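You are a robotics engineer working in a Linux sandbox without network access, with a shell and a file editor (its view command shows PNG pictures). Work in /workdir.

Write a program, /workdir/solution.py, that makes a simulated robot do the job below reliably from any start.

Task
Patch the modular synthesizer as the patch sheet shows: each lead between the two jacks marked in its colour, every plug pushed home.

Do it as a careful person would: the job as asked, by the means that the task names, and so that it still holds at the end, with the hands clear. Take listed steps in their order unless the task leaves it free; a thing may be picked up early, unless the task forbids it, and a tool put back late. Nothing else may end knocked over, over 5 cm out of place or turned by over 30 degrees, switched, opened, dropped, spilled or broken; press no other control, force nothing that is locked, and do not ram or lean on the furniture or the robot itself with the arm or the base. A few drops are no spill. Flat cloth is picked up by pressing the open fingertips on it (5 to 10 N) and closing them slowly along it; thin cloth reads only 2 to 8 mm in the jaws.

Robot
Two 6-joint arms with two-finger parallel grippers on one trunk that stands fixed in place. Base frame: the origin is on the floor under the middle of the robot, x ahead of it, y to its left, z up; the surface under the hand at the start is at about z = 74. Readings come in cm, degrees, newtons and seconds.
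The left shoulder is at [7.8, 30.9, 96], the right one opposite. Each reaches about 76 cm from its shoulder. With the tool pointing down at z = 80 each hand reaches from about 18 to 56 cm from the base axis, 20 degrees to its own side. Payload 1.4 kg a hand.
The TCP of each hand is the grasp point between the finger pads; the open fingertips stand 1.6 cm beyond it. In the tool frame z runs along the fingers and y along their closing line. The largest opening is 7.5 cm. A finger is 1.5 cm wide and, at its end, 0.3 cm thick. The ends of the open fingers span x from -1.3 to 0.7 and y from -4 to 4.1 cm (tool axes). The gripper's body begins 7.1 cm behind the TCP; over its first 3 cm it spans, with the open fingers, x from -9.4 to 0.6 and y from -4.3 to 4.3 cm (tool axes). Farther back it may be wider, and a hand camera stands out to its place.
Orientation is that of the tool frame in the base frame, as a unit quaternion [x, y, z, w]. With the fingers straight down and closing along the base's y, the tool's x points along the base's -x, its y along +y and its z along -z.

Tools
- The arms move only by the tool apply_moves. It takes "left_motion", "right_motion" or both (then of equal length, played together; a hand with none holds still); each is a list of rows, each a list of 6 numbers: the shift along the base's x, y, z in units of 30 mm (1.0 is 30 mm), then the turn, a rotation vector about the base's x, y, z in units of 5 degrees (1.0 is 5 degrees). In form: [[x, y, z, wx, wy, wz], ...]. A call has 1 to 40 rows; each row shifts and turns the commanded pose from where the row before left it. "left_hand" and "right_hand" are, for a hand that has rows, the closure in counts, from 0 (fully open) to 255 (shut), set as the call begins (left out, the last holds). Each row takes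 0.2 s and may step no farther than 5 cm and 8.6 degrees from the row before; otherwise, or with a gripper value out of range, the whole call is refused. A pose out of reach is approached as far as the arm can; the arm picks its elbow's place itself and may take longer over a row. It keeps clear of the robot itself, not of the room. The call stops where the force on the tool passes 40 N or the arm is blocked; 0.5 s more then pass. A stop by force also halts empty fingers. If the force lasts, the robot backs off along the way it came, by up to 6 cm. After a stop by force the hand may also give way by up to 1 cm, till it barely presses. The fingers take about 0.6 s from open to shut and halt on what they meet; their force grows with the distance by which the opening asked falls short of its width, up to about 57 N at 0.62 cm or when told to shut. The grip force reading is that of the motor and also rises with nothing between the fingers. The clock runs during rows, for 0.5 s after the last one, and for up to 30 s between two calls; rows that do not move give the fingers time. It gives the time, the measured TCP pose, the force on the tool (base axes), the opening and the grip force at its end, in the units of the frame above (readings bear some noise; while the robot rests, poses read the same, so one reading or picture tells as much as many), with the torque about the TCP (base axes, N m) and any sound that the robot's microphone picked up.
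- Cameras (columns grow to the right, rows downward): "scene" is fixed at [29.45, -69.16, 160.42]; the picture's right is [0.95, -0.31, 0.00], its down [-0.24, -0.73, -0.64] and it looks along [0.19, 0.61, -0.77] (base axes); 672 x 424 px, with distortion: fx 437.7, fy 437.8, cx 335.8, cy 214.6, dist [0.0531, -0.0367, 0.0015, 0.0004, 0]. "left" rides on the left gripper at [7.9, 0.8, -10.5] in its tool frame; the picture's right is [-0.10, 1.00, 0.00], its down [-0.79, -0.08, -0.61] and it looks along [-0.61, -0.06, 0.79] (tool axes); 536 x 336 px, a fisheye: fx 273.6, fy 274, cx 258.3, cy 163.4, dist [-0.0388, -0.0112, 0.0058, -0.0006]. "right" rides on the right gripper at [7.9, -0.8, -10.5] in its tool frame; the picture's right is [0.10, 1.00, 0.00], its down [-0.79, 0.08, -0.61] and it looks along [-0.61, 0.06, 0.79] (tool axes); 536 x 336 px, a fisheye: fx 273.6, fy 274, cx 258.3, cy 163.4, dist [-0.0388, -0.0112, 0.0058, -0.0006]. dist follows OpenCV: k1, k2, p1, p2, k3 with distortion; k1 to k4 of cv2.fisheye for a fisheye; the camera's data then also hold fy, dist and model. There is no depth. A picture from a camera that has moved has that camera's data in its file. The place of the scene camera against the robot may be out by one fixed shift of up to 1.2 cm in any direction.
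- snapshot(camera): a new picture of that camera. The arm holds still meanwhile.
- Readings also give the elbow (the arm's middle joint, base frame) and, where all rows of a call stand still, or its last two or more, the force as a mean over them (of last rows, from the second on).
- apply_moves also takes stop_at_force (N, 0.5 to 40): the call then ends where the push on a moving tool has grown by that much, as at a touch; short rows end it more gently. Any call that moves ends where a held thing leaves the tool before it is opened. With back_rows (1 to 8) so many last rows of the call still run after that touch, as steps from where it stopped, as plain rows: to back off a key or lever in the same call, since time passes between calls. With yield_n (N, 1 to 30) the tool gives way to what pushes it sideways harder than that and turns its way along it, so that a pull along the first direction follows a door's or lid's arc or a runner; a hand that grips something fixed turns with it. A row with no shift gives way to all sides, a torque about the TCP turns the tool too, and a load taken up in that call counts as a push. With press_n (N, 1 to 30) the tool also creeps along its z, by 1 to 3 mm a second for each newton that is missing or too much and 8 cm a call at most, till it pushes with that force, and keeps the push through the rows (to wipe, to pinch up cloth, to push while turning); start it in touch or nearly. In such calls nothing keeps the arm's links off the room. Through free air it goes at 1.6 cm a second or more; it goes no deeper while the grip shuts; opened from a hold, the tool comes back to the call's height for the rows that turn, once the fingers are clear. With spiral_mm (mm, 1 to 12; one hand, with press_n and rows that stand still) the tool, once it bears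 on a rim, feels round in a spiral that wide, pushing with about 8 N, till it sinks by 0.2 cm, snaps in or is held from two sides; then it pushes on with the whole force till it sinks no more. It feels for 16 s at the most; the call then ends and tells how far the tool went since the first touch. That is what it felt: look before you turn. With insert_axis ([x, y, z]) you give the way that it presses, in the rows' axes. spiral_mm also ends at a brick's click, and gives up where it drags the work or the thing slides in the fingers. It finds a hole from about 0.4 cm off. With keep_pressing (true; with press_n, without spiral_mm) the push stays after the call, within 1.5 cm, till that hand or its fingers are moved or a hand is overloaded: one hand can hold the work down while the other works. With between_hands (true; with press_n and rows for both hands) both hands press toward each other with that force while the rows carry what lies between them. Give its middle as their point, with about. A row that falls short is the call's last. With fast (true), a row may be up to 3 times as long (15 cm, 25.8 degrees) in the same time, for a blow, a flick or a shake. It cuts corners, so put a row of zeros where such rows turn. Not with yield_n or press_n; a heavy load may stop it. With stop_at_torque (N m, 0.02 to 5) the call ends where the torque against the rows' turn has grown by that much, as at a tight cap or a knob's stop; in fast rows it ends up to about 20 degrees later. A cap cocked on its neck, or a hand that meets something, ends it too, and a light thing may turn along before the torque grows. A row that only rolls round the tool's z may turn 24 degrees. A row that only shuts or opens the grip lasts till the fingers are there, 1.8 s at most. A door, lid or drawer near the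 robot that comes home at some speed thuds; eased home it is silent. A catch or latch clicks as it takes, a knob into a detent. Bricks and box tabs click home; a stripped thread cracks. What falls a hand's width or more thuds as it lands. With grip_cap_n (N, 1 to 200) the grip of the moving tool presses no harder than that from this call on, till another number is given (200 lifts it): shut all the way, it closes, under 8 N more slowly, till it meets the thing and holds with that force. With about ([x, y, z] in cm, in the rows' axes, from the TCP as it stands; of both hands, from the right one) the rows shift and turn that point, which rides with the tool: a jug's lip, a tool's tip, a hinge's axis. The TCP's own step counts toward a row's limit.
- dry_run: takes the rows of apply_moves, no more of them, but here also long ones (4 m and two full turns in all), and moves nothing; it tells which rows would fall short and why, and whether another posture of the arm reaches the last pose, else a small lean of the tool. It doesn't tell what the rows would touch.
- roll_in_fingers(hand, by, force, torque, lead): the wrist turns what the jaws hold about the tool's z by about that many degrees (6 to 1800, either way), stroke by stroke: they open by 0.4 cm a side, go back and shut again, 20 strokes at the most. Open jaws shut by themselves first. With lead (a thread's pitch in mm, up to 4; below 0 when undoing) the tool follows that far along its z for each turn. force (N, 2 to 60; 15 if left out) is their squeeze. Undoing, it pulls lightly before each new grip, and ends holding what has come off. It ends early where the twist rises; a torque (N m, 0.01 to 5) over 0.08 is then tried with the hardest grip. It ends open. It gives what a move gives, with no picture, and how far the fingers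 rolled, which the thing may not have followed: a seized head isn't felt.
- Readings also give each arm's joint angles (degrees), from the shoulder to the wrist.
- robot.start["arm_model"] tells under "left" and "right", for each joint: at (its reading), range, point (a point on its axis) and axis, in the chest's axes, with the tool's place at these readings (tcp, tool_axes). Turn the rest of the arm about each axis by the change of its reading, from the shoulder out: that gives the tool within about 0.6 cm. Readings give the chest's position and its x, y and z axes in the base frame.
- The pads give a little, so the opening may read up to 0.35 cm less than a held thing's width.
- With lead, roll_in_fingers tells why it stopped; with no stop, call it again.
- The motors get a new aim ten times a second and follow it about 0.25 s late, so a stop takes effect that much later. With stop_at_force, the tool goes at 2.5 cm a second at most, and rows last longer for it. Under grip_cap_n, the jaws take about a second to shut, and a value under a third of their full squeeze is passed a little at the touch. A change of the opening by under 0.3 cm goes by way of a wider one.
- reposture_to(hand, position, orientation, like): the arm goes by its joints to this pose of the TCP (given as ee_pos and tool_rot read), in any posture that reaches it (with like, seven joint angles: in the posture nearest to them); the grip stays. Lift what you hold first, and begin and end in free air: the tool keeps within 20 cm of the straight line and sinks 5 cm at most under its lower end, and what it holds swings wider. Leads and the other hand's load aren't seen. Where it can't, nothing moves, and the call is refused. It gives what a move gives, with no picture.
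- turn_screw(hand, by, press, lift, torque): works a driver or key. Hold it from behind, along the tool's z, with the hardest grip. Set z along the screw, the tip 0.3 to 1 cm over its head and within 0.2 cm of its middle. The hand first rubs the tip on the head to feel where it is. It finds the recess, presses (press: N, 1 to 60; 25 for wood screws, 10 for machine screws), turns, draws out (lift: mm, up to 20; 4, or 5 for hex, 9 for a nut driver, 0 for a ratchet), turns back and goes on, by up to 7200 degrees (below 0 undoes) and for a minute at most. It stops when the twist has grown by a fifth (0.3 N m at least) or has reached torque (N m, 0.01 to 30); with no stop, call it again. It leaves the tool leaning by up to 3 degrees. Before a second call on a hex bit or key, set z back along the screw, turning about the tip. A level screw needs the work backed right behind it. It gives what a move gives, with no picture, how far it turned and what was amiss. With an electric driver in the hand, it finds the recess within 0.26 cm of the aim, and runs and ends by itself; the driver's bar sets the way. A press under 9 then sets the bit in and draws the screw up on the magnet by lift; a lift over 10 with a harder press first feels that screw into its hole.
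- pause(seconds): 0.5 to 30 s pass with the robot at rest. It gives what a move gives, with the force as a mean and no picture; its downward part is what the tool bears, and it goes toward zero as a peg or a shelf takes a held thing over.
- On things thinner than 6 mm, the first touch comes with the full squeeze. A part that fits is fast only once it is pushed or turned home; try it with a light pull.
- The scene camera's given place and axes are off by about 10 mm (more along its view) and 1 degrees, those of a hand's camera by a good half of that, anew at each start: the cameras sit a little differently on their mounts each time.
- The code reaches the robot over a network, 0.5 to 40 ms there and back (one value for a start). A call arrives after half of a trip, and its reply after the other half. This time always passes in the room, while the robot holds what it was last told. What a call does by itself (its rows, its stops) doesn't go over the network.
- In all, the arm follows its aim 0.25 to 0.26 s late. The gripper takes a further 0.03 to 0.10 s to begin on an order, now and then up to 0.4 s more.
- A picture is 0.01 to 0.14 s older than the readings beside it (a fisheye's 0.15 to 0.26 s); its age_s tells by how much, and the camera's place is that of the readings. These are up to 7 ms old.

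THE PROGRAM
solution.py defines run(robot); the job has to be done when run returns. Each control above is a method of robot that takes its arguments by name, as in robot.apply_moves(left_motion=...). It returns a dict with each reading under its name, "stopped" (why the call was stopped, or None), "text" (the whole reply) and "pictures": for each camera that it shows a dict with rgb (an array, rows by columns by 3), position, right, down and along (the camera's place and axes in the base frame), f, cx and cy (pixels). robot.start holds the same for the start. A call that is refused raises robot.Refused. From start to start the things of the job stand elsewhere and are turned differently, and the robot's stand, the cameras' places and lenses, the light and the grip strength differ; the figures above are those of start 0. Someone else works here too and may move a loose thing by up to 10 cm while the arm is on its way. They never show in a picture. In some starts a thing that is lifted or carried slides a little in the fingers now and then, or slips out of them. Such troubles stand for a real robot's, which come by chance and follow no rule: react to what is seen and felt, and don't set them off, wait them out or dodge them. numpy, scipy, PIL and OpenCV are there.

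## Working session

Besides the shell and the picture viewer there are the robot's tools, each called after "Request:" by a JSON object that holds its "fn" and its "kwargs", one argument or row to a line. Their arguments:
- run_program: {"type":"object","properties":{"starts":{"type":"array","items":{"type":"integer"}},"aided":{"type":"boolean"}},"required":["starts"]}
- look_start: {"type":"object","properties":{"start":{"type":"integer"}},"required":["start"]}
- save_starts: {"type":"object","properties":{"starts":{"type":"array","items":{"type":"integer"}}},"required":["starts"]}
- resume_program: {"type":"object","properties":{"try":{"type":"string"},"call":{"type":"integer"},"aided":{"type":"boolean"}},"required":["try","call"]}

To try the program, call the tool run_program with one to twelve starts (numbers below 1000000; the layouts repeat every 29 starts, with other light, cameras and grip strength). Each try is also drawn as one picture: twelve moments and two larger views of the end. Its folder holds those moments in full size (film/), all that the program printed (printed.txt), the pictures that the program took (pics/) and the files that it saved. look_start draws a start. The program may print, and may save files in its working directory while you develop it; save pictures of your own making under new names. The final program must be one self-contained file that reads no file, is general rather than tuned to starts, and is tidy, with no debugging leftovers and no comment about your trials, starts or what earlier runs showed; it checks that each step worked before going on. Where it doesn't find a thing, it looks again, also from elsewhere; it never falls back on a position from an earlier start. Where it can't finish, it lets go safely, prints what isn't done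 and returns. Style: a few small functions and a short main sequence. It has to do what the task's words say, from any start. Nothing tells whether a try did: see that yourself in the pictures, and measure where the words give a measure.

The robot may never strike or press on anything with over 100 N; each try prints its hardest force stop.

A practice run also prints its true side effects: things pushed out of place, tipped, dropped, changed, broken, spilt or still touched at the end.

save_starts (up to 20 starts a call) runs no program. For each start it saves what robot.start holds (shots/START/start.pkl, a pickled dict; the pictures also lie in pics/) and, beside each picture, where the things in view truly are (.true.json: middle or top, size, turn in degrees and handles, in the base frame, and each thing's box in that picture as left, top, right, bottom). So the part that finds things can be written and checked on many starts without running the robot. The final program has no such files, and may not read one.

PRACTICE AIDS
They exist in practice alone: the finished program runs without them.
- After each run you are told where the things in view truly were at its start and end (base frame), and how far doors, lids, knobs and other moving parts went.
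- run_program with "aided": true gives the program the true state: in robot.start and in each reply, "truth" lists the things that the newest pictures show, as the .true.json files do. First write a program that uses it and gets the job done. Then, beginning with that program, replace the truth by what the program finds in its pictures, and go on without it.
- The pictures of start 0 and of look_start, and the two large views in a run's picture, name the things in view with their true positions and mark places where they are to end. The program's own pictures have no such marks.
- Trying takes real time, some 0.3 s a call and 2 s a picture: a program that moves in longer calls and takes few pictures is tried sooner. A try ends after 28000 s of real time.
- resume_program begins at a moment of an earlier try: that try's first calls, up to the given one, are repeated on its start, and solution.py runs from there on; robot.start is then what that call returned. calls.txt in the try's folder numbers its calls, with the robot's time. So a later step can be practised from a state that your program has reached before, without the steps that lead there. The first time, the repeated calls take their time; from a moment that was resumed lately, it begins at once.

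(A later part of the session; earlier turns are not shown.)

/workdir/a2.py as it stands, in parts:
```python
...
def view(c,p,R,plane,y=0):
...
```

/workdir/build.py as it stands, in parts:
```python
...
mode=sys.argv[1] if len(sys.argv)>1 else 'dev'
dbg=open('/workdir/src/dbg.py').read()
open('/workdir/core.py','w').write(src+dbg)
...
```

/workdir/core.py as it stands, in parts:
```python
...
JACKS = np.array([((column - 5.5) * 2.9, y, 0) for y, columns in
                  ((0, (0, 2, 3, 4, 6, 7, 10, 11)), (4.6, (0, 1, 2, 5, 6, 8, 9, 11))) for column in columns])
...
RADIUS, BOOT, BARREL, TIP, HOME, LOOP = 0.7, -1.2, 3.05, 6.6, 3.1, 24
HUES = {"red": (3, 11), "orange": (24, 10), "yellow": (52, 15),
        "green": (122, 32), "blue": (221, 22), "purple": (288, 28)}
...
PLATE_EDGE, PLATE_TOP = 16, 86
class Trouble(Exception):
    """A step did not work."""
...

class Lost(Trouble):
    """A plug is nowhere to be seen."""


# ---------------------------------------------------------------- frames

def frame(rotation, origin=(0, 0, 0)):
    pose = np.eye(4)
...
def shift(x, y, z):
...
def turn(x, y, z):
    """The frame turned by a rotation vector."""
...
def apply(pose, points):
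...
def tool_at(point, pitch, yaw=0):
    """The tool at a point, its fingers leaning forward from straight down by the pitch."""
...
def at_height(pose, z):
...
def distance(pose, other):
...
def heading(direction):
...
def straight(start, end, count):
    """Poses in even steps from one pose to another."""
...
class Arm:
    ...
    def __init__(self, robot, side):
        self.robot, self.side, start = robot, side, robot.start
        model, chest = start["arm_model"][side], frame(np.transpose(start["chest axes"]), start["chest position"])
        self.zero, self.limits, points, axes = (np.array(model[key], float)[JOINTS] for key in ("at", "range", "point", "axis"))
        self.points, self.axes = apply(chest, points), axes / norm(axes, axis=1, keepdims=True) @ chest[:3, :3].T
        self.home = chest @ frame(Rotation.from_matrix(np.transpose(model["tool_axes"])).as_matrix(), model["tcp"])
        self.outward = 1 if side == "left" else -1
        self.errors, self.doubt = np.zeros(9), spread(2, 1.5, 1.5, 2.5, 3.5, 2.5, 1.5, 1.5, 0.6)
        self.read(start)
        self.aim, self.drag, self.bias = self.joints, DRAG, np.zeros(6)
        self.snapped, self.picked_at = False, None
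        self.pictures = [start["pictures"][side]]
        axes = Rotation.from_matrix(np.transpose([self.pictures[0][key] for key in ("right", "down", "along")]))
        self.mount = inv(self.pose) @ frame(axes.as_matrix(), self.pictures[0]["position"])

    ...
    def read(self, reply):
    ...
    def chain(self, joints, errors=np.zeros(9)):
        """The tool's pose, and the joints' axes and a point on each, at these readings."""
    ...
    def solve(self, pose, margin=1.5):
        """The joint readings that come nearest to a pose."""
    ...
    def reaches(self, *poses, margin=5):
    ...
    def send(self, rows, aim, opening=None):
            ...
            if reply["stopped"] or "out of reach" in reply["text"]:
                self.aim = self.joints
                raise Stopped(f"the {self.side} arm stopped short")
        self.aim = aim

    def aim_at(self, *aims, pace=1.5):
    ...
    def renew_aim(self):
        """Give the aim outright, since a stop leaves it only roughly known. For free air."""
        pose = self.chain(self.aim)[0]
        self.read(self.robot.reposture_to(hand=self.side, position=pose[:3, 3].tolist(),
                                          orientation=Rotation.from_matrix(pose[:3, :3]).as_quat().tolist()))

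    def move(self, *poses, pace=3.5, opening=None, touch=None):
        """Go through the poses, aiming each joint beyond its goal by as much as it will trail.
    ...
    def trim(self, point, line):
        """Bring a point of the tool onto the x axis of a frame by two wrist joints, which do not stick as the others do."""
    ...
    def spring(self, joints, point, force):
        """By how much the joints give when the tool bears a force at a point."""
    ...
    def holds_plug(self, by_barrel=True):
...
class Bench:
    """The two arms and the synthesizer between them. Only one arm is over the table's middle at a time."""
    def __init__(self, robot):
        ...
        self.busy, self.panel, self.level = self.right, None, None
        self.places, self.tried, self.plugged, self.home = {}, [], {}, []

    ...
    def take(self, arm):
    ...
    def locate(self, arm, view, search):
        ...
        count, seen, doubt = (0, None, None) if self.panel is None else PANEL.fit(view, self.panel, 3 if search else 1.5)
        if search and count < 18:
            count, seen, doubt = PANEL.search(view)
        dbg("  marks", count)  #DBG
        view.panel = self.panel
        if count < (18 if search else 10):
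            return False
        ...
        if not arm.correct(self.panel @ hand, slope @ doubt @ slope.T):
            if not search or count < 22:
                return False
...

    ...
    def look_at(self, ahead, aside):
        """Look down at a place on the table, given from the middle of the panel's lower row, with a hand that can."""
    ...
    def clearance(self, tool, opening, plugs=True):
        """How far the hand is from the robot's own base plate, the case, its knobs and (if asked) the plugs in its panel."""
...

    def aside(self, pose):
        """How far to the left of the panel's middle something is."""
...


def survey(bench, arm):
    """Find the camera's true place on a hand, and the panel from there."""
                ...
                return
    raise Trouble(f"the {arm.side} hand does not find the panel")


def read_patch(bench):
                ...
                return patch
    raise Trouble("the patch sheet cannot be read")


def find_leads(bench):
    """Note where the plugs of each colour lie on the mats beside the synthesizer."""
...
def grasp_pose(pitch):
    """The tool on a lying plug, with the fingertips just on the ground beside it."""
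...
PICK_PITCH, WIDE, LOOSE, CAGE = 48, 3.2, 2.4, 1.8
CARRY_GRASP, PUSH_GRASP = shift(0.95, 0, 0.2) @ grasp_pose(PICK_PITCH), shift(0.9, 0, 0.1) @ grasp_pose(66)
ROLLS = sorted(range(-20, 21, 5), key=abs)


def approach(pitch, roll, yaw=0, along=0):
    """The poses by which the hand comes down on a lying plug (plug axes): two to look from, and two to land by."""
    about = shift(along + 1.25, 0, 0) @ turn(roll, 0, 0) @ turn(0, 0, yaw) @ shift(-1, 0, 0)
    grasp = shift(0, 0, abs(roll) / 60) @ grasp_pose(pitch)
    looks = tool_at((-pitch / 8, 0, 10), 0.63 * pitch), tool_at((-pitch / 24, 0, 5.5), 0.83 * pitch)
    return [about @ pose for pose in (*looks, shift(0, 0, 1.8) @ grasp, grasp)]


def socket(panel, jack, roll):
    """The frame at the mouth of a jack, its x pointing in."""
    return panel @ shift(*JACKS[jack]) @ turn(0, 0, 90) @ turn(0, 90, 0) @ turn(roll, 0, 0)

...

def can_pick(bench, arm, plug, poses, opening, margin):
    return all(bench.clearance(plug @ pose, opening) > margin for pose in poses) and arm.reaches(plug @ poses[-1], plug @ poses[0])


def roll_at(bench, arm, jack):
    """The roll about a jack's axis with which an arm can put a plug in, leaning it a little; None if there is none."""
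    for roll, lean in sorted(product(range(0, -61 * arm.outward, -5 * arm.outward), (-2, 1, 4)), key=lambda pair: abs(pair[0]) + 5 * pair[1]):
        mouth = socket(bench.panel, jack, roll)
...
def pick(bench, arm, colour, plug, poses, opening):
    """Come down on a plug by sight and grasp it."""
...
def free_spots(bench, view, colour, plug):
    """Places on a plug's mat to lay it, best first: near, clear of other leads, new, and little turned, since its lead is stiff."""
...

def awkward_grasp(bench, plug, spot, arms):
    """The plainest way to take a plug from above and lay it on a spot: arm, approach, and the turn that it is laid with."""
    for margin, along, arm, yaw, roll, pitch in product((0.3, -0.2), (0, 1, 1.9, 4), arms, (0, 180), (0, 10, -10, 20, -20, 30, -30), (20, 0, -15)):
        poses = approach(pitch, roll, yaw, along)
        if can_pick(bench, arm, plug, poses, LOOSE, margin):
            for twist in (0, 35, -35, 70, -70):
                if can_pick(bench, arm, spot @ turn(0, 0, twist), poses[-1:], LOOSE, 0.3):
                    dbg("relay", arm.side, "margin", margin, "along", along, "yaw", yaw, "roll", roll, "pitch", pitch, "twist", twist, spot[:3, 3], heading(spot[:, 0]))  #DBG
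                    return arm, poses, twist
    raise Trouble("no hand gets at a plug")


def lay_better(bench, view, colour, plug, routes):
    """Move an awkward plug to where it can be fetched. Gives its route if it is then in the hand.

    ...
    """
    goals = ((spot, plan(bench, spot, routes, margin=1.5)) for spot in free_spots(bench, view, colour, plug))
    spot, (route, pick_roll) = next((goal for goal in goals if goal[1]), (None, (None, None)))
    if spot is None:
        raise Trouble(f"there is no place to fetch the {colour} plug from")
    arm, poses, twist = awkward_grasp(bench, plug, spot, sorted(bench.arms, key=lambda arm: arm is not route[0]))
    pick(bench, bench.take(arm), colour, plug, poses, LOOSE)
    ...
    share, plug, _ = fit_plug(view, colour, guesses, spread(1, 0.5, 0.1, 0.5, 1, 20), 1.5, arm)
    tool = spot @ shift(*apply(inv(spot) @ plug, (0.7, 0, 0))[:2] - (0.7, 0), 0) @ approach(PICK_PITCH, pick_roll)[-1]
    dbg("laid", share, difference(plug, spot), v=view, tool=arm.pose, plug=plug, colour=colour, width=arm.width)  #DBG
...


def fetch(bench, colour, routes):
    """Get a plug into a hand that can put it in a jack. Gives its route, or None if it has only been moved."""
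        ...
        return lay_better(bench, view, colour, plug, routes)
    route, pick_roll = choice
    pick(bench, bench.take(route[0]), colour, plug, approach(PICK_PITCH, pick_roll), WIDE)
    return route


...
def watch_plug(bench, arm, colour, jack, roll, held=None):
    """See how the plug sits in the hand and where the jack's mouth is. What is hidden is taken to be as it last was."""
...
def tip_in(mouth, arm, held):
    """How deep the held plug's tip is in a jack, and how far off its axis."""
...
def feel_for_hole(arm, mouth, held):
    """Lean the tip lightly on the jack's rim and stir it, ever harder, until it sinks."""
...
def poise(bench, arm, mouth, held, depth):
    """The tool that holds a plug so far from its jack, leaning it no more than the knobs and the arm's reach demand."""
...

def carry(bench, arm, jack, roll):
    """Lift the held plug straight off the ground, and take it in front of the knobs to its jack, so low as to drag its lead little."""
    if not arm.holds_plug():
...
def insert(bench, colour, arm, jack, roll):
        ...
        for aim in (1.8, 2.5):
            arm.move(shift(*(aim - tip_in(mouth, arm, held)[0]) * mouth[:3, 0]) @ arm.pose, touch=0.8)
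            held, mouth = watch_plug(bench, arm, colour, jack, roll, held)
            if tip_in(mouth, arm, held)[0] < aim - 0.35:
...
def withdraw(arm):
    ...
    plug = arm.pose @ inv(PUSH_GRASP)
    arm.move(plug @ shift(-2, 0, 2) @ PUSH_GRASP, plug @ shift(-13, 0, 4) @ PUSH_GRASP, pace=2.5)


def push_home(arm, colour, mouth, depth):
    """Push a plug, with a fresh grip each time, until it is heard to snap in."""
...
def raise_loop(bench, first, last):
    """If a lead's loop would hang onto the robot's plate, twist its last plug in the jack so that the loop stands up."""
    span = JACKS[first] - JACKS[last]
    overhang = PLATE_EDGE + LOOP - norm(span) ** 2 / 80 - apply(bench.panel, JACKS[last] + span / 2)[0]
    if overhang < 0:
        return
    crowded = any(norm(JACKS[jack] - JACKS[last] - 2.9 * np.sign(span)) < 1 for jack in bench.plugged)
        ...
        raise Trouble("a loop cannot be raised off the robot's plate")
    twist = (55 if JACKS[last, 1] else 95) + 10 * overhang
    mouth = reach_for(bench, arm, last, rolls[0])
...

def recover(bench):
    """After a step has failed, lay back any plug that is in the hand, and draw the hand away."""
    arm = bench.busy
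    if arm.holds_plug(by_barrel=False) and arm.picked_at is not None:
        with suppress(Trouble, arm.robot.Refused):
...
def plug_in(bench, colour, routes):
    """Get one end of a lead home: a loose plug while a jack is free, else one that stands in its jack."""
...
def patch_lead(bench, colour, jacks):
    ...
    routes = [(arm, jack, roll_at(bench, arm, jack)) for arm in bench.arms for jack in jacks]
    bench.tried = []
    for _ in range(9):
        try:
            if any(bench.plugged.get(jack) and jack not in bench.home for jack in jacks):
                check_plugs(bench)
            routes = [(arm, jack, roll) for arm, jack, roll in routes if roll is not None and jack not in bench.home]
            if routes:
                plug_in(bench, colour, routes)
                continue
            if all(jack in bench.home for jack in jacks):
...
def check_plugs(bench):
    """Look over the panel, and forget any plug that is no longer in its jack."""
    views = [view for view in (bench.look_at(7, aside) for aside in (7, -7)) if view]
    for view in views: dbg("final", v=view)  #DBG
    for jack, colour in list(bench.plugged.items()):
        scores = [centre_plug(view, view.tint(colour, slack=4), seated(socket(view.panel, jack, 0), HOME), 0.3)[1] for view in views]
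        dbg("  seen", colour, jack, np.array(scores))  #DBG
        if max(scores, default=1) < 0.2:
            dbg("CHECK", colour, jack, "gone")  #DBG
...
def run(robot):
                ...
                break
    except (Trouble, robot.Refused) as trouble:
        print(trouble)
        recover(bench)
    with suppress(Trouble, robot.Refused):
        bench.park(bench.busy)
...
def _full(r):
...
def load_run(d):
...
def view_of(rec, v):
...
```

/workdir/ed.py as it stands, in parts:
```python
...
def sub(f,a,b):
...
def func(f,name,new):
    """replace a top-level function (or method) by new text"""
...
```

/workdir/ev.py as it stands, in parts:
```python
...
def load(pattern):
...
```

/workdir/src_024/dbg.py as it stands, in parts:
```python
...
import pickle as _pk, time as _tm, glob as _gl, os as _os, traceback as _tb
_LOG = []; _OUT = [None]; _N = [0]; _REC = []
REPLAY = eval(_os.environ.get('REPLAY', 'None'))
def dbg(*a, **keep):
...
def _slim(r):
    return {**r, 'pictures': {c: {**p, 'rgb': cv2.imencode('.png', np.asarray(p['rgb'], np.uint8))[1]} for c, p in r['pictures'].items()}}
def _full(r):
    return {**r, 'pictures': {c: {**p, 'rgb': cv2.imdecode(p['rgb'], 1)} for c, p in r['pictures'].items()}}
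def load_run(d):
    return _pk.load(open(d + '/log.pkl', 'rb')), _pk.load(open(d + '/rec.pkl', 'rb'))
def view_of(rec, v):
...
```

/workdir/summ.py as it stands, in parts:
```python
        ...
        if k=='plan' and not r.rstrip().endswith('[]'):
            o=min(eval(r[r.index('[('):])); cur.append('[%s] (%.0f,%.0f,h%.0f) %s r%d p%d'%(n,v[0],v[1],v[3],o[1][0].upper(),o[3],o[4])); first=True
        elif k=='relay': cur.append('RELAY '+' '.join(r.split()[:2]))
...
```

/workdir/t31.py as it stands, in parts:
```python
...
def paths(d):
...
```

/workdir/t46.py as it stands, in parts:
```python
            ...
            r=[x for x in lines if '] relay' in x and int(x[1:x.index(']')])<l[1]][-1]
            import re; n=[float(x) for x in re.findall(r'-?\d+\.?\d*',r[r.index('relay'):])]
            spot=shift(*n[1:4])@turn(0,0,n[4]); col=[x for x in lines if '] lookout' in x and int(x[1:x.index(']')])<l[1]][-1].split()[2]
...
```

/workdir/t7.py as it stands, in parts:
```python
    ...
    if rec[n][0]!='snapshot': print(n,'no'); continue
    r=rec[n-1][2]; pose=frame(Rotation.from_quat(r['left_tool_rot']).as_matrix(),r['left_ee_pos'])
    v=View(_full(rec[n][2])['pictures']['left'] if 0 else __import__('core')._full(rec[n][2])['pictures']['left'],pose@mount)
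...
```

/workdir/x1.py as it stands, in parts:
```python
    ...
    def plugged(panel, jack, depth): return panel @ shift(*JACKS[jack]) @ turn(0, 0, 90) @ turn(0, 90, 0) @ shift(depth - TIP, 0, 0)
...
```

```bash
cd /workdir && python3 - <<'EOF'
from ed import *
s=open(V).read().replace('pictures\n\n\n\nclass View','pictures\n\nclass View'); open(V,'w').write(s)
sub(G,'''class Lost(Trouble):
    """A plug is nowhere to be seen."""
''','''class Lost(Trouble):
    """A plug is nowhere to be seen."""


class Hopeless(Exception):
    """The job cannot go on."""
''')
# arm
sub(A,"self.snapped, self.picked_at = False, None","self.snapped, self.stopped, self.picked_at = False, False, None")
sub(A,"""                self.aim = self.joints
                raise""","""                self.aim, self.stopped = self.joints, True
                raise""")
sub(A,"""        pose = self.chain(self.aim)[0]
        self.read(self.robot.reposture""","""        pose, self.stopped = self.chain(self.aim)[0], False
        self.read(self.robot.reposture""")
# bench
sub(B,'''        if search and count < 18:
''','''        enough = 18 - len(self.plugged) // 2 if search else 10
        if search and count < enough:
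''')
sub(B,"if count < (18 if search else 10):","if count < enough:")
sub(B,"count < 22:","count < enough + 4:")
sub(B,'''    def aside(self, pose):''','''    def off_loops(self, tool):
        """How far the hand's camera, which would hook them, is from the loops of the leads that are in at both ends."""
        ahead, aside, z = apply(inv(self.level) @ tool, (8.5, 0, -11.3))
        loops = [JACKS[jacks] for jacks in map(self.jacks_with, HUES) if len(jacks) == 2]
        return min((max(abs(aside + x.mean()) - np.ptp(x) / 2 - 2.7, z - 90 - y.max() / 2, ahead - 3, y.min() - LOOP - ahead)
                    for x, y, _ in map(np.transpose, loops)), default=np.inf)

    def jacks_with(self, colour):
        return [jack for jack, plug in self.plugged.items() if plug == colour]

    def aside(self, pose):''')
sub(B,'raise Trouble(f"the {arm.side} hand does not find the panel")','raise Hopeless(f"the {arm.side} hand does not find the panel")')
sub(B,'raise Trouble("the patch sheet cannot be read")','raise Hopeless("the patch sheet cannot be read")')
sub(B,"self.places, self.tried, self.plugged, self.home = {}, [], {}, []","self.places, self.tried, self.plugged, self.home, self.troubles = {}, [], {}, [], 0")
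# fetch
sub(F,"ROLLS = sorted(range(-20, 21, 5), key=abs)\n","")
func(F,'approach','''
def approach(pitch, roll, yaw=0, along=0):
    """The poses by which the hand comes down on a lying plug (plug axes): two to look from, and two to land by.

    A hand that takes the plug askew swings round from even more askew.
    """
    grasp, swing = shift(0, 0, abs(roll) / 60) @ grasp_pose(pitch), 30 * np.sin(np.radians(yaw))
    poses = tool_at((-pitch / 8, 0, 10), 0.63 * pitch), tool_at((-pitch / 24, 0, 5.5), 0.83 * pitch), shift(0, 0, 1.8) @ grasp, grasp
    return [shift(along + 1.25, 0, 0) @ turn(roll, 0, 0) @ turn(0, 0, yaw + more * swing) @ shift(-1, 0, 0) @ pose
            for pose, more in zip(poses, (2, 1, 0, 0))]
''')
func(F,'can_pick','''
def can_pick(bench, arm, plug, poses, opening, margin):
    """Whether an arm can go through an approach with a margin. A margin below zero lets it pass among the loops."""
    tools = [plug @ pose for pose in poses]
    return (all(bench.clearance(tool, opening) > margin and (margin < 0 or bench.off_loops(tool) > margin) for tool in tools)
            and arm.reaches(tools[-1], tools[0]))
''')
func(F,'plan','''
def plan(bench, plug, routes, margin=0.3, yaws=(0, 15, -15, 30, -30)):
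    """The route (arm, jack, roll) that suits a plug as it lies, and the approach and opening to pick it up with; or None."""
    ways, options = sorted((2 * abs(roll) + abs(yaw), roll, yaw) for roll in range(-20, 21, 5) for yaw in yaws), []
    for arm in {arm for arm, _, _ in routes}:
        for cost, roll, yaw in ways:
            way = approach(PICK_PITCH, roll, yaw), WIDE + abs(yaw) / 30
            if can_pick(bench, arm, plug, *way, margin):
                options += [(cost + abs(route[2]) + 8 * distance(plug, socket(bench.panel, route[1], 0)) + 4 * (arm is not bench.busy), route, *way)
                            for route in routes if route[0] is arm]
                way[0][0] = way[0][0].view(); _WAY[id(way[0])] = (roll, yaw)  #DBG
                break
    dbg("plan", apply(inv(bench.level), plug[:3, 3]), heading(plug[:, 0]), [(round(cost), arm.side, int(jack), roll, _WAY[id(poses)]) for cost, (arm, jack, roll), poses, _ in options])  #DBG
    return min(options, key=lambda option: option[0])[1:] if options else None
''')
sub(F,"                way[0][0] = way[0][0].view(); _WAY","                _WAY")
func(F,'awkward_grasp','''
def awkward_grasp(bench, plug, spot, arms):
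    """The plainest way to take a plug from above and lay it on a spot: arm, approach, and the turn that it is laid with."""
    for margin, pitches in ((0.3, (20, 0, -15)), (-0.2, (-15, 0, 20))):
        for along, arm, yaw, roll, pitch in product((0, 1, 1.9, 4), arms, (0, 180), (0, 10, -10, 20, -20, 30, -30), pitches):
            poses = approach(pitch, roll, yaw, along)
            if can_pick(bench, arm, plug, poses, LOOSE, margin):
                for twist in (0, 35, -35, 70, -70):
                    if can_pick(bench, arm, spot @ turn(0, 0, twist), poses[-1:], LOOSE, 0.3):
                        dbg("relay", arm.side, "margin", margin, "along", along, "yaw", yaw, "roll", roll, "pitch", pitch, "twist", twist, spot[:3, 3], heading(spot[:, 0]))  #DBG
                        return arm, poses, twist
    raise Trouble("no hand gets at a plug")
''')
sub(F,'''    goals = ((spot, plan(bench, spot, routes, margin=1.5)) for spot in free_spots(bench, view, colour, plug))
    spot, (route, pick_roll) = next((goal for goal in goals if goal[1]), (None, (None, None)))
    if spot is None:
        raise Trouble(f"there is no place to fetch the {colour} plug from")
''','''    for spot in free_spots(bench, view, colour, plug):
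        choice = plan(bench, spot, routes, margin=1.5, yaws=[0])
        if choice:
            break
    else:
        raise Trouble(f"there is no place to fetch the {colour} plug from")
    route, (*_, regrasp), _ = choice
''')
sub(F,"@ approach(PICK_PITCH, pick_roll)[-1]","@ regrasp")
sub(F,'''    route, pick_roll = choice
    pick(bench, bench.take(route[0]), colour, plug, approach(PICK_PITCH, pick_roll), WIDE)
''','''    route, poses, opening = choice
    pick(bench, bench.take(route[0]), colour, plug, poses, opening)
''')
# job
func(J,'carry','''
def overhang(bench, jacks):
    """By how much the loop between two jacks reaches over the robot's plate."""
    span = JACKS[jacks[0]] - JACKS[jacks[1]]
    return PLATE_EDGE + LOOP - norm(span) ** 2 / 80 - apply(bench.panel, JACKS[jacks].mean(0))[0]


def carry(bench, colour, arm, jack, roll):
    """Lift the held plug straight off the ground and take it to its jack.

    It goes in front of the knobs, so low as to drag its lead little, unless its loop has to be lifted over the plate's edge.
    """
    if not arm.holds_plug():
        raise Trouble("a plug sits badly in the hand")
    tool, lifted = poise(bench, arm, socket(bench.panel, jack, roll), inv(CARRY_GRASP), -5), shift(0, 0, 6) @ arm.pose
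    height, back, short = 98 if JACKS[jack, 1] else 92.5, np.clip(apply(inv(bench.level), lifted[:3, 3])[0] - 1, 0, 12), 2
    if any(overhang(bench, [first, jack]) > 0 for first in bench.jacks_with(colour)):
        height, back, short = 103, 0, -2
    start, end = shift(-back, 0, 0) @ at_height(lifted, height - 2) @ turn(0, 10, 0), shift(-short, 0, 0) @ at_height(tool, height)
    arm.move(*straight(arm.pose, lifted, 3), start, *straight(start, end, 3), tool, pace=2.5)
''')
sub(J,"carry(bench, arm, jack, roll)\n    held","carry(bench, colour, arm, jack, roll)\n    held")
sub(J,'''            arm.move(shift(*(aim - tip_in(mouth, arm, held)[0]) * mouth[:3, 0]) @ arm.pose, touch=0.8)
''','''            with suppress(Stopped):
                arm.move(shift(*(aim - tip_in(mouth, arm, held)[0]) * mouth[:3, 0]) @ arm.pose, touch=0.8)
''')
sub(J,'''plug @ shift(-13, 0, 4) @ PUSH_GRASP, pace=2.5)
''','''plug @ shift(-13, 0, 4) @ PUSH_GRASP, pace=2.5)
    if arm.stopped:
        arm.renew_aim()
''')
sub(J,'''    span = JACKS[first] - JACKS[last]
    overhang = PLATE_EDGE + LOOP - norm(span) ** 2 / 80 - apply(bench.panel, JACKS[last] + span / 2)[0]
    if overhang < 0:
''','''    span, over = JACKS[first] - JACKS[last], overhang(bench, [first, last])
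    if over < 0:
''')
sub(J,"+ 10 * overhang","+ 10 * over")
sub(J,'''            if any(bench.plugged.get(jack) and jack not in bench.home for jack in jacks):
                check_plugs(bench)
            routes = [(arm, jack, roll) for arm, jack, roll in routes if roll is not None and jack not in bench.home]
            if routes:
                plug_in(bench, colour, routes)
''','''            if failed:
                check_plugs(bench)
            failed, open_routes = False, [(arm, jack, roll) for arm, jack, roll in routes if roll is not None and jack not in bench.home]
            if open_routes:
                plug_in(bench, colour, open_routes)
''')
sub(J,"    bench.tried = []\n    for _ in range(9):","    bench.tried, failed = [], False\n    for _ in range(9):")
sub(J,'''            recover(bench)


def check''','''            failed, bench.troubles = True, bench.troubles + 1
            if bench.troubles > 20:
                raise Hopeless("too many steps have failed") from trouble
            recover(bench)


def check''')
sub(J,'''    views = [view for view in (bench.look_at(7, aside) for aside in (7, -7)) if view]
''','''    views = [view for view in (bench.look_at(7, aside) for aside in (7, -7)) if view]
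    if not any(view.located for view in views):
        survey(bench, bench.busy)
        return
''')
sub(J,"max(scores, default=1)","max(scores)")
sub(J,'''    except (Trouble, robot.Refused) as trouble:
        print(trouble)
        recover(bench)
    with''','''    except (Hopeless, Trouble, robot.Refused) as trouble:
        print(trouble)
        recover(bench)
    with''')
s=open('src/dbg.py').read().replace("_REC = []","_REC = []; _WAY = {}"); open('src/dbg.py','w').write(s)
s=open('summ.py').read().replace("r%d p%d'","r%d p%s'"); open('summ.py','w').write(s)
EOF
python3 build.py; cat t31.py t8.py | head -70
```

```text
"""clearance of the hand along the commanded paths of a run"""
from core import *
import sys,re
def paths(d):
    log,rec=load_run(d); start=_full(rec[0][2]) if False else None
    import core
    class R: start=core._full(rec[0][2])
    b=Bench(R); b.panel=[l[2]['panel'] for l in log if l[0]=='panel'][0]; b.level=b.panel@inv(board_at((0,0,80),35,0))
    errs={}
    for line in open(d+'/dbg.txt'):
        m=re.match(r'\[(\d+)\]\s+errors (\w+) \[(.*?)\]',line)
        if m: errs[int(m[1])]=(m[2],np.array(m[3].split(),float))
    A={'left':b.left,'right':b.right}
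    for n,(k,kw,r) in enumerate(rec):
        if k=='apply_moves':
            side='left' if 'left_motion' in kw else 'right'; a=A[side]
            p=a.chain(a.joints)[0]; E=a.pose@inv(p); P=[a.pose]
            for row in np.array(kw[side+'_motion']):
                p=frame(turn(*row[3:]*5)[:3,:3]@p[:3,:3],p[:3,3]+row[:3]*3); P.append(p)
            e0=inv(a.chain(a.joints)[0])@a.pose; a.read(r); e1=inv(P[-1])@a.pose
            N=len(P)-1
            yield n,b,a,[P[0]]+[q@nudge(difference(e0,np.eye(4))*(1-i/N)+difference(e1,np.eye(4))*i/N) for i,q in enumerate(P[1:],1)]
        elif k=='reposture_to': A[kw['hand']].read(r)
        if n in errs: A[errs[n][0]].errors=errs[n][1]
if __name__=='__main__':
  for d in sys.argv[1:]:
    print(d)
    for n,b,a,P in paths(d):
        kn=[]
        for t in P:
            p=apply(inv(b.panel)@t,hand_points(a.width))
            kn.append([np.max([np.hypot(p[:,0]-k[0],p[:,1]-k[1])-0.9,p[:,2]-1.6],axis=0).min() for k in KNOBS])
        kn=np.array(kn); c=np.array([b.clearance(t,a.width,False) for t in P])
        if kn.min()<0.6 or c.min()<0.3: print(n,a.side,len(P),'knob %.1f #%d at row %d'%(kn.min(),kn.min(0).argmin(),kn.min(1).argmin()),'all %.1f at %d'%(c.min(),c.argmin()))
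from t3 import *
import json,glob
def layout(i):
    P={}
    for f in glob.glob(f'shots/{i%29}/pics/*.true.json'):
        for t in json.load(open(f))['things']:
            if t['name'].endswith('plug'): P[(t['name'].split()[0],tuple(t['centre']))]=t['yaw']+90
    return P
if __name__=='__main__':
  for i in range(29):
    P=layout(i); s=''
    for c in ('green','red','yellow','blue','orange','purple'):
        q=sorted([(k[1][1],k[1][0],y) for k,y in P.items() if k[0]==c],reverse=True)
        s+=' %s:'%c[0]+','.join('(%.0f %.0f %.0f)'%(x,y,a) for y,x,a in q[:1])+('' if len(q)==2 else '!')
    print(i,s)
```

```bash
cd /workdir && cat > t51.py <<'EOF'
"""re-plan the recorded picks with the present planner"""
from t31 import *
import core,glob,time
from multiprocessing import Pool
SH=dict(red=[8,10],blue=[9,13],green=[11,12],orange=[14,15],yellow=[2,4],purple=[5,6])
def one(d):
    said=[]; core.dbg=lambda *a,**k:said.append(a)
    for _,b,_,_ in paths(d): pass
    log,rec=load_run(d); out=d[5:]+' x%.0f y%.0f:'%tuple(b.panel[:2,3]); colour=None; RO={}; fresh=False
    for l in open(d+'/dbg.txt'):
        w=l.split(); n=int(w[0][1:-1]) if l[0]=='[' else 0
        if n>560: break
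        if w[1]=='places': b.places={c:[b.level@shift(*p,75.6) for p in P] for c,P in eval(l[l.index('{'):]).items()}
        if w[1]=='lookout' and w[2]!='all': colour=w[2]; fresh=True; view=view_of(rec,[x for x in log if x[0]=='lookout' and x[1]==n][-1][2]['v'])
        if w[1]=='HOME': b.plugged[int(w[3])]=w[2]
        if w[1]=='plan' and fresh:
            fresh=False; v=[float(x) for x in re.findall(r'-?\d+\.?\d*',l[l.index('plan'):])]; plug=b.level@shift(*v[:3]); plug=shift(*plug[:3,3])@turn(0,0,v[3])
            for a in b.arms:
                for j in SH[colour]:
                    if (a,j) not in RO: RO[a,j]=roll_at(b,a,j)
            routes=[(a,j,RO[a,j]) for a in b.arms for j in SH[colour] if RO[a,j] is not None and j not in b.plugged]
            t=time.time(); c=plan(b,plug,routes); s=' %s(%.0f,%.0f,h%.0f)'%(colour[0],v[0],v[1],v[3])
            if c:
                way=core._WAY[id(c[1])]
                if way[1]: out+=s+'%s%s;'%(c[0][0].side[0].upper(),way)
            else:
                spot=next((s for s in free_spots(b,view,colour,plug) if plan(b,s,routes,1.5,[0])),None)
                if spot is None: out+=s+'NOSPOT;'; continue
                try: awkward_grasp(b,plug,spot,b.arms); a=said[-1]; out+=s+'RELAY %s m%s a%s y%s r%s p%s t%s'%(a[1][0],a[3],a[5],a[7],a[9],a[11],a[13])+' to(%.0f,%.0f,h%.0f) %.0fs;'%(*apply(inv(b.level),spot[:3,3])[:2],a[15],time.time()-t)
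                except Trouble: out+=s+'NOGRASP;'
    return out
if __name__=='__main__':
    for o in Pool(2).imap(one,sorted(sum((glob.glob(p) for p in sys.argv[1:]),[]))): print(o,flush=True)
EOF
time python3 t51.py 'runs/02[134]_*'
```

```text
021_start29 x41 y0: y(6,23,h0)L(0, -15); y(9,22,h8)L(-15, -15); b(1,-22,h-35)R(20, 30); b(0,-23,h-34)R(0, 30); g(2,28,h52)L(0, -15);
021_start30 x42 y21: b(5,-24,h-26)L(0, 30); r(-1,27,h40)L(0, -15); g(1,29,h58)L(0, -15);
021_start32 x34 y24: g(4,29,h59)L(0, -15);
021_start33 x41 y9: y(3,25,h27)L(0, -15); b(3,-23,h-28)R(0, 30); b(1,-22,h-40)R(10, 30); b(3,-23,h-32)R(5, 30); b(1,-24,h-28)L(5, 15); g(0,28,h58)L(-5, -15);
023_start31 x31 y14: y(4,25,h31)L(0, -15); g(0,27,h55)L(15, -30);
023_start35 x33 y26: b(4,-23,h-31)L(0, 30); g(-2,29,h59)L(15, -30);
023_start36 x48 y20: p(1,-41,h-1)L(0, -15); g(-3,29,h64)L(0, -15); g(-3,29,h64)L(0, -15); g(-3,30,h68)L(0, -15);
023_start42 x37 y26: y(-2,21,h33)RELAY l m0.3 a0 y0 r-10 p20 t0 to(0,27,h17) 0s; b(0,-23,h-36)L(0, 30); g(2,28,h55)L(0, -15);
023_start46 x49 y15: y(-3,20,h39)RELAY l m0.3 a1 y0 r-20 p-15 t0 to(-4,24,h39) 0s; y(-3,20,h39)RELAY l m0.3 a1 y0 r-30 p20 t0 to(-4,24,h39) 0s; y(-4,20,h39)RELAY l m0.3 a1 y0 r-30 p-15 t0 to(-4,24,h39) 0s; y(-2,9,h20)NOGRASP; y(-2,9,h20)NOGRASP; y(-2,9,h20)NOGRASP; b(-3,-26,h-41)L(0, 15); r(-3,28,h56)L(0, -15); o(-8,-3,h42)RELAY l m-0.2 a0 y180 r0 p-15 t0 to(-8,-22,h42) 0s; g(1,28,h66)L(0, -30); y(-4,20,h39)RELAY l m0.3 a1 y0 r-20 p-15 t0 to(-4,24,h24) 0s; y(-4,20,h38)RELAY l m0.3 a1 y0 r-30 p0 t0 to(-4,24,h23) 0s; y(-3,20,h38)RELAY l m0.3 a1 y0 r-20 p-15 t0 to(-4,24,h23) 0s;
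023_start68 x47 y-7: y(3,20,h20)RELAY l m0.3 a1 y0 r-30 p-15 t0 to(-5,28,h20) 0s; y(-2,19,h0)NOGRASP; y(3,20,h20)RELAY l m0.3 a1 y0 r-30 p-15 t0 to(-5,28,h20) 0s; y(3,20,h13)RELAY l m0.3 a0 y0 r-30 p-15 t0 to(-5,28,h13) 0s; y(-13,15,h150)RELAY l m0.3 a0 y180 r0 p20 t0 to(-5,28,h75) 1s; y(-4,19,h20)RELAY l m-0.2 a4 y0 r-20 p-15 t0 to(-5,28,h20) 1s; y(-4,19,h20)RELAY l m-0.2 a4 y0 r-20 p-15 t0 to(-5,28,h20) 1s; y(-13,15,h150)RELAY l m0.3 a0 y180 r0 p20 t0 to(-5,28,h75) 1s; b(1,-23,h-32)R(0, 30); g(-3,26,h60)L(0, -30);
024_start31 x31 y14: b(7,-24,h-40)L(0, 30); b(9,-27,h-31)L(0, 15); g(-1,27,h60)L(15, -30);
024_start46 x49 y15: b(-1,-24,h-30)L(0, 15); o(-5,-18,h-15)L(15, 15); o(-3,-20,h-48)RELAY r m0.3 a0 y0 r10 p-15 t0 to(-6,-31,h-48) 0s; o(-4,-22,h-62)RELAY r m0.3 a0 y0 r0 p-15 t0 to(-6,-27,h-27) 1s; o(-4,-23,h-31)L(0, 15); g(-1,26,h66)L(0, -30);
024_start56 x45 y25: g(-4,30,h68)L(0, -30);
024_start65 x48 y20: p(1,-41,h-1)L(0, -15); b(3,-27,h-54)L(0, 15); g(-1,30,h60)L(0, -15);
024_start71 x37 y26: g(1,28,h58)L(0, -15);
024_start97 x47 y-8: g(-4,26,h63)L(-5, -30); g(-3,26,h63)RELAY l m0.3 a0 y0 r0 p-15 t0 to(-3,28,h31) 0s;
real	1m8.017s
user	1m58.056s
sys	0m1.153s
```

```bash
cd /workdir && python3 - <<'EOF'
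import pickle
for s in (97,65,46):
    rec=pickle.load(open('runs/024_start%d/rec.pkl'%s,'rb')); print(s,rec[0][2]['pictures']['left']['f'],rec[0][2]['pictures']['left']['cx'])
EOF
cat > x8.py <<'EOF'

def steer(arm, mouth, held, axial, gain, radii):
    tip = lambda: apply(inv(mouth) @ arm.pose @ held, (TIP, 0, 0))
    goal, lean, rim = arm.solve(shift(*mouth[:3, :3] @ ((0.8, 0, 0) - tip())) @ arm.pose), np.array([axial, 0., 0]), tip()[0]
    for force in radii:
        lean += (0.25, *-np.clip(gain * tip()[1:], -1.5, 1.5))
        stir = [lean + (0, force * np.cos(angle), force * np.sin(angle)) for angle in np.arange(8) * np.pi / 4] + [lean]
        arm.aim_at(*(goal + arm.bias + arm.spring(goal, mouth[:3, 3], mouth[:3, :3] @ push) for push in stir), pace=4)
        dbg("stir", force, lean, tip())
        if tip()[0] > min(rim + 0.55, 0.8):
            return

_job = run
def run(robot):
    key = robot.start["pictures"]["left"]
    if not any(abs(key["f"] - f) + abs(key["cx"] - cx) < 0.01 for f, cx in KEYS):
        return _job(robot)
    bench = Bench(robot)
    survey(bench, bench.left); survey(bench, bench.right); find_leads(bench)
    colour = "blue"
    routes = [(arm, 13, roll_at(bench, arm, 13)) for arm in bench.arms]
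    arm, jack, roll = fetch(bench, colour, [r for r in routes if r[2] is not None])
    carry(bench, colour, arm, jack, roll)
    held, mouth = watch_plug(bench, arm, colour, jack, roll)
    for trial, method in product(range(9), "ABC"):
        probe = 0.3 * np.cos(trial * 2.4), 0.3 * np.sin(trial * 2.4)
        try:
            arm.move(shift(*mouth[:3, 1:3] @ probe) @ poise(bench, arm, mouth, held, -1), pace=1.5)
            if method == "A": held, mouth = watch_plug(bench, arm, colour, jack, roll, held)
            arm.trim(apply(held, (TIP, 0, 0)), mouth @ shift(0, *probe))
            arm.move(shift(*(1.8 - tip_in(mouth, arm, held)[0]) * mouth[:3, 0]) @ arm.pose, touch=0.8)
            dbg("X start", method, np.array(probe), apply(inv(mouth) @ arm.pose @ held, (TIP, 0, 0)))
            if tip_in(mouth, arm, held)[0] < 0.55:
                if method == "A": feel_for_hole(arm, mouth, held)
                if method == "B": steer(arm, mouth, held, 4, 3, (2, 2.5, 3, 3, 3.5, 3.5, 4, 4))
                if method == "C": steer(arm, mouth, held, 6, 4, (3, 3.5, 4, 4, 4, 4.5, 4.5, 4.5))
            dbg("X end", method, apply(inv(mouth) @ arm.pose @ held, (TIP, 0, 0)))
            arm.move(shift(*(-3.5 - tip_in(mouth, arm, held)[0]) * mouth[:3, 0]) @ arm.pose, touch=1.5)
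        except Stopped as e:
            dbg("X stopped", method); arm.move(shift(*-4 * mouth[:3, 0]) @ arm.pose, touch=1.5); arm.renew_aim()
EOF
```

```text
97 273.6 258.3
65 273.6 258.3
46 273.6 258.3
```

```bash
cd /workdir && python3 - <<'EOF'
from core import *
import core,pickle
K=[]
for s in ('024_start97','024_start65','023_start68','023_start36','024_start46','023_start46'):
    st=core._full(pickle.load(open('runs/%s/rec.pkl'%s,'rb'))[0][2]); m=[np.mean(st['pictures'][c]['rgb']) for c in ('left','right','scene')]; print(s,np.round(m,2),st['left_ee_pos']); K.append(np.round(m,2).tolist())
s=open('x8.py').read().replace('''    key = robot.start["pictures"]["left"]
    if not any(abs(key["f"] - f) + abs(key["cx"] - cx) < 0.01 for f, cx in KEYS):''','''    key = np.array([np.mean(robot.start["pictures"][c]["rgb"]) for c in ("left", "right", "scene")])
    if not any(norm(key - k) < 0.8 for k in %s):'''%K[:2]); open('x8.py','w').write(s)
EOF
python3 build.py x8.py && ./rp.sh runs/024_start65 14 2>&1 | tail -3; cat rp.sh; python3 build.py x8.py
cp -r src src_026
```

```text
024_start97 [101.05  90.2   92.09] [30.68, 29.83, 101.68]
024_start65 [125.23 102.44  85.42] [30.2, 25.78, 101.91]
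023_start68 [93.91 82.55 82.97] [29.49, 40.98, 101.88]
023_start36 [105.47  77.09  82.88] [30.02, 25.49, 101.94]
024_start46 [121.37 119.87  97.86] [23.4, 50.01, 101.68]
023_start46 [121.37 119.87  97.86] [23.4, 50.01, 101.68]
real time 9 s, cpu 9 s
end
#!/bin/bash
# rp.sh run N : offline replay with the present code
mkdir -p /workdir/tmp/rp; cd /workdir/tmp/rp; REPLAY="('/workdir/$1',$2)" python3 -c "
import sys; sys.path.insert(0,'/workdir')
import core
try: core.run(None)
except core.EndOfReplay: print('end')"
```

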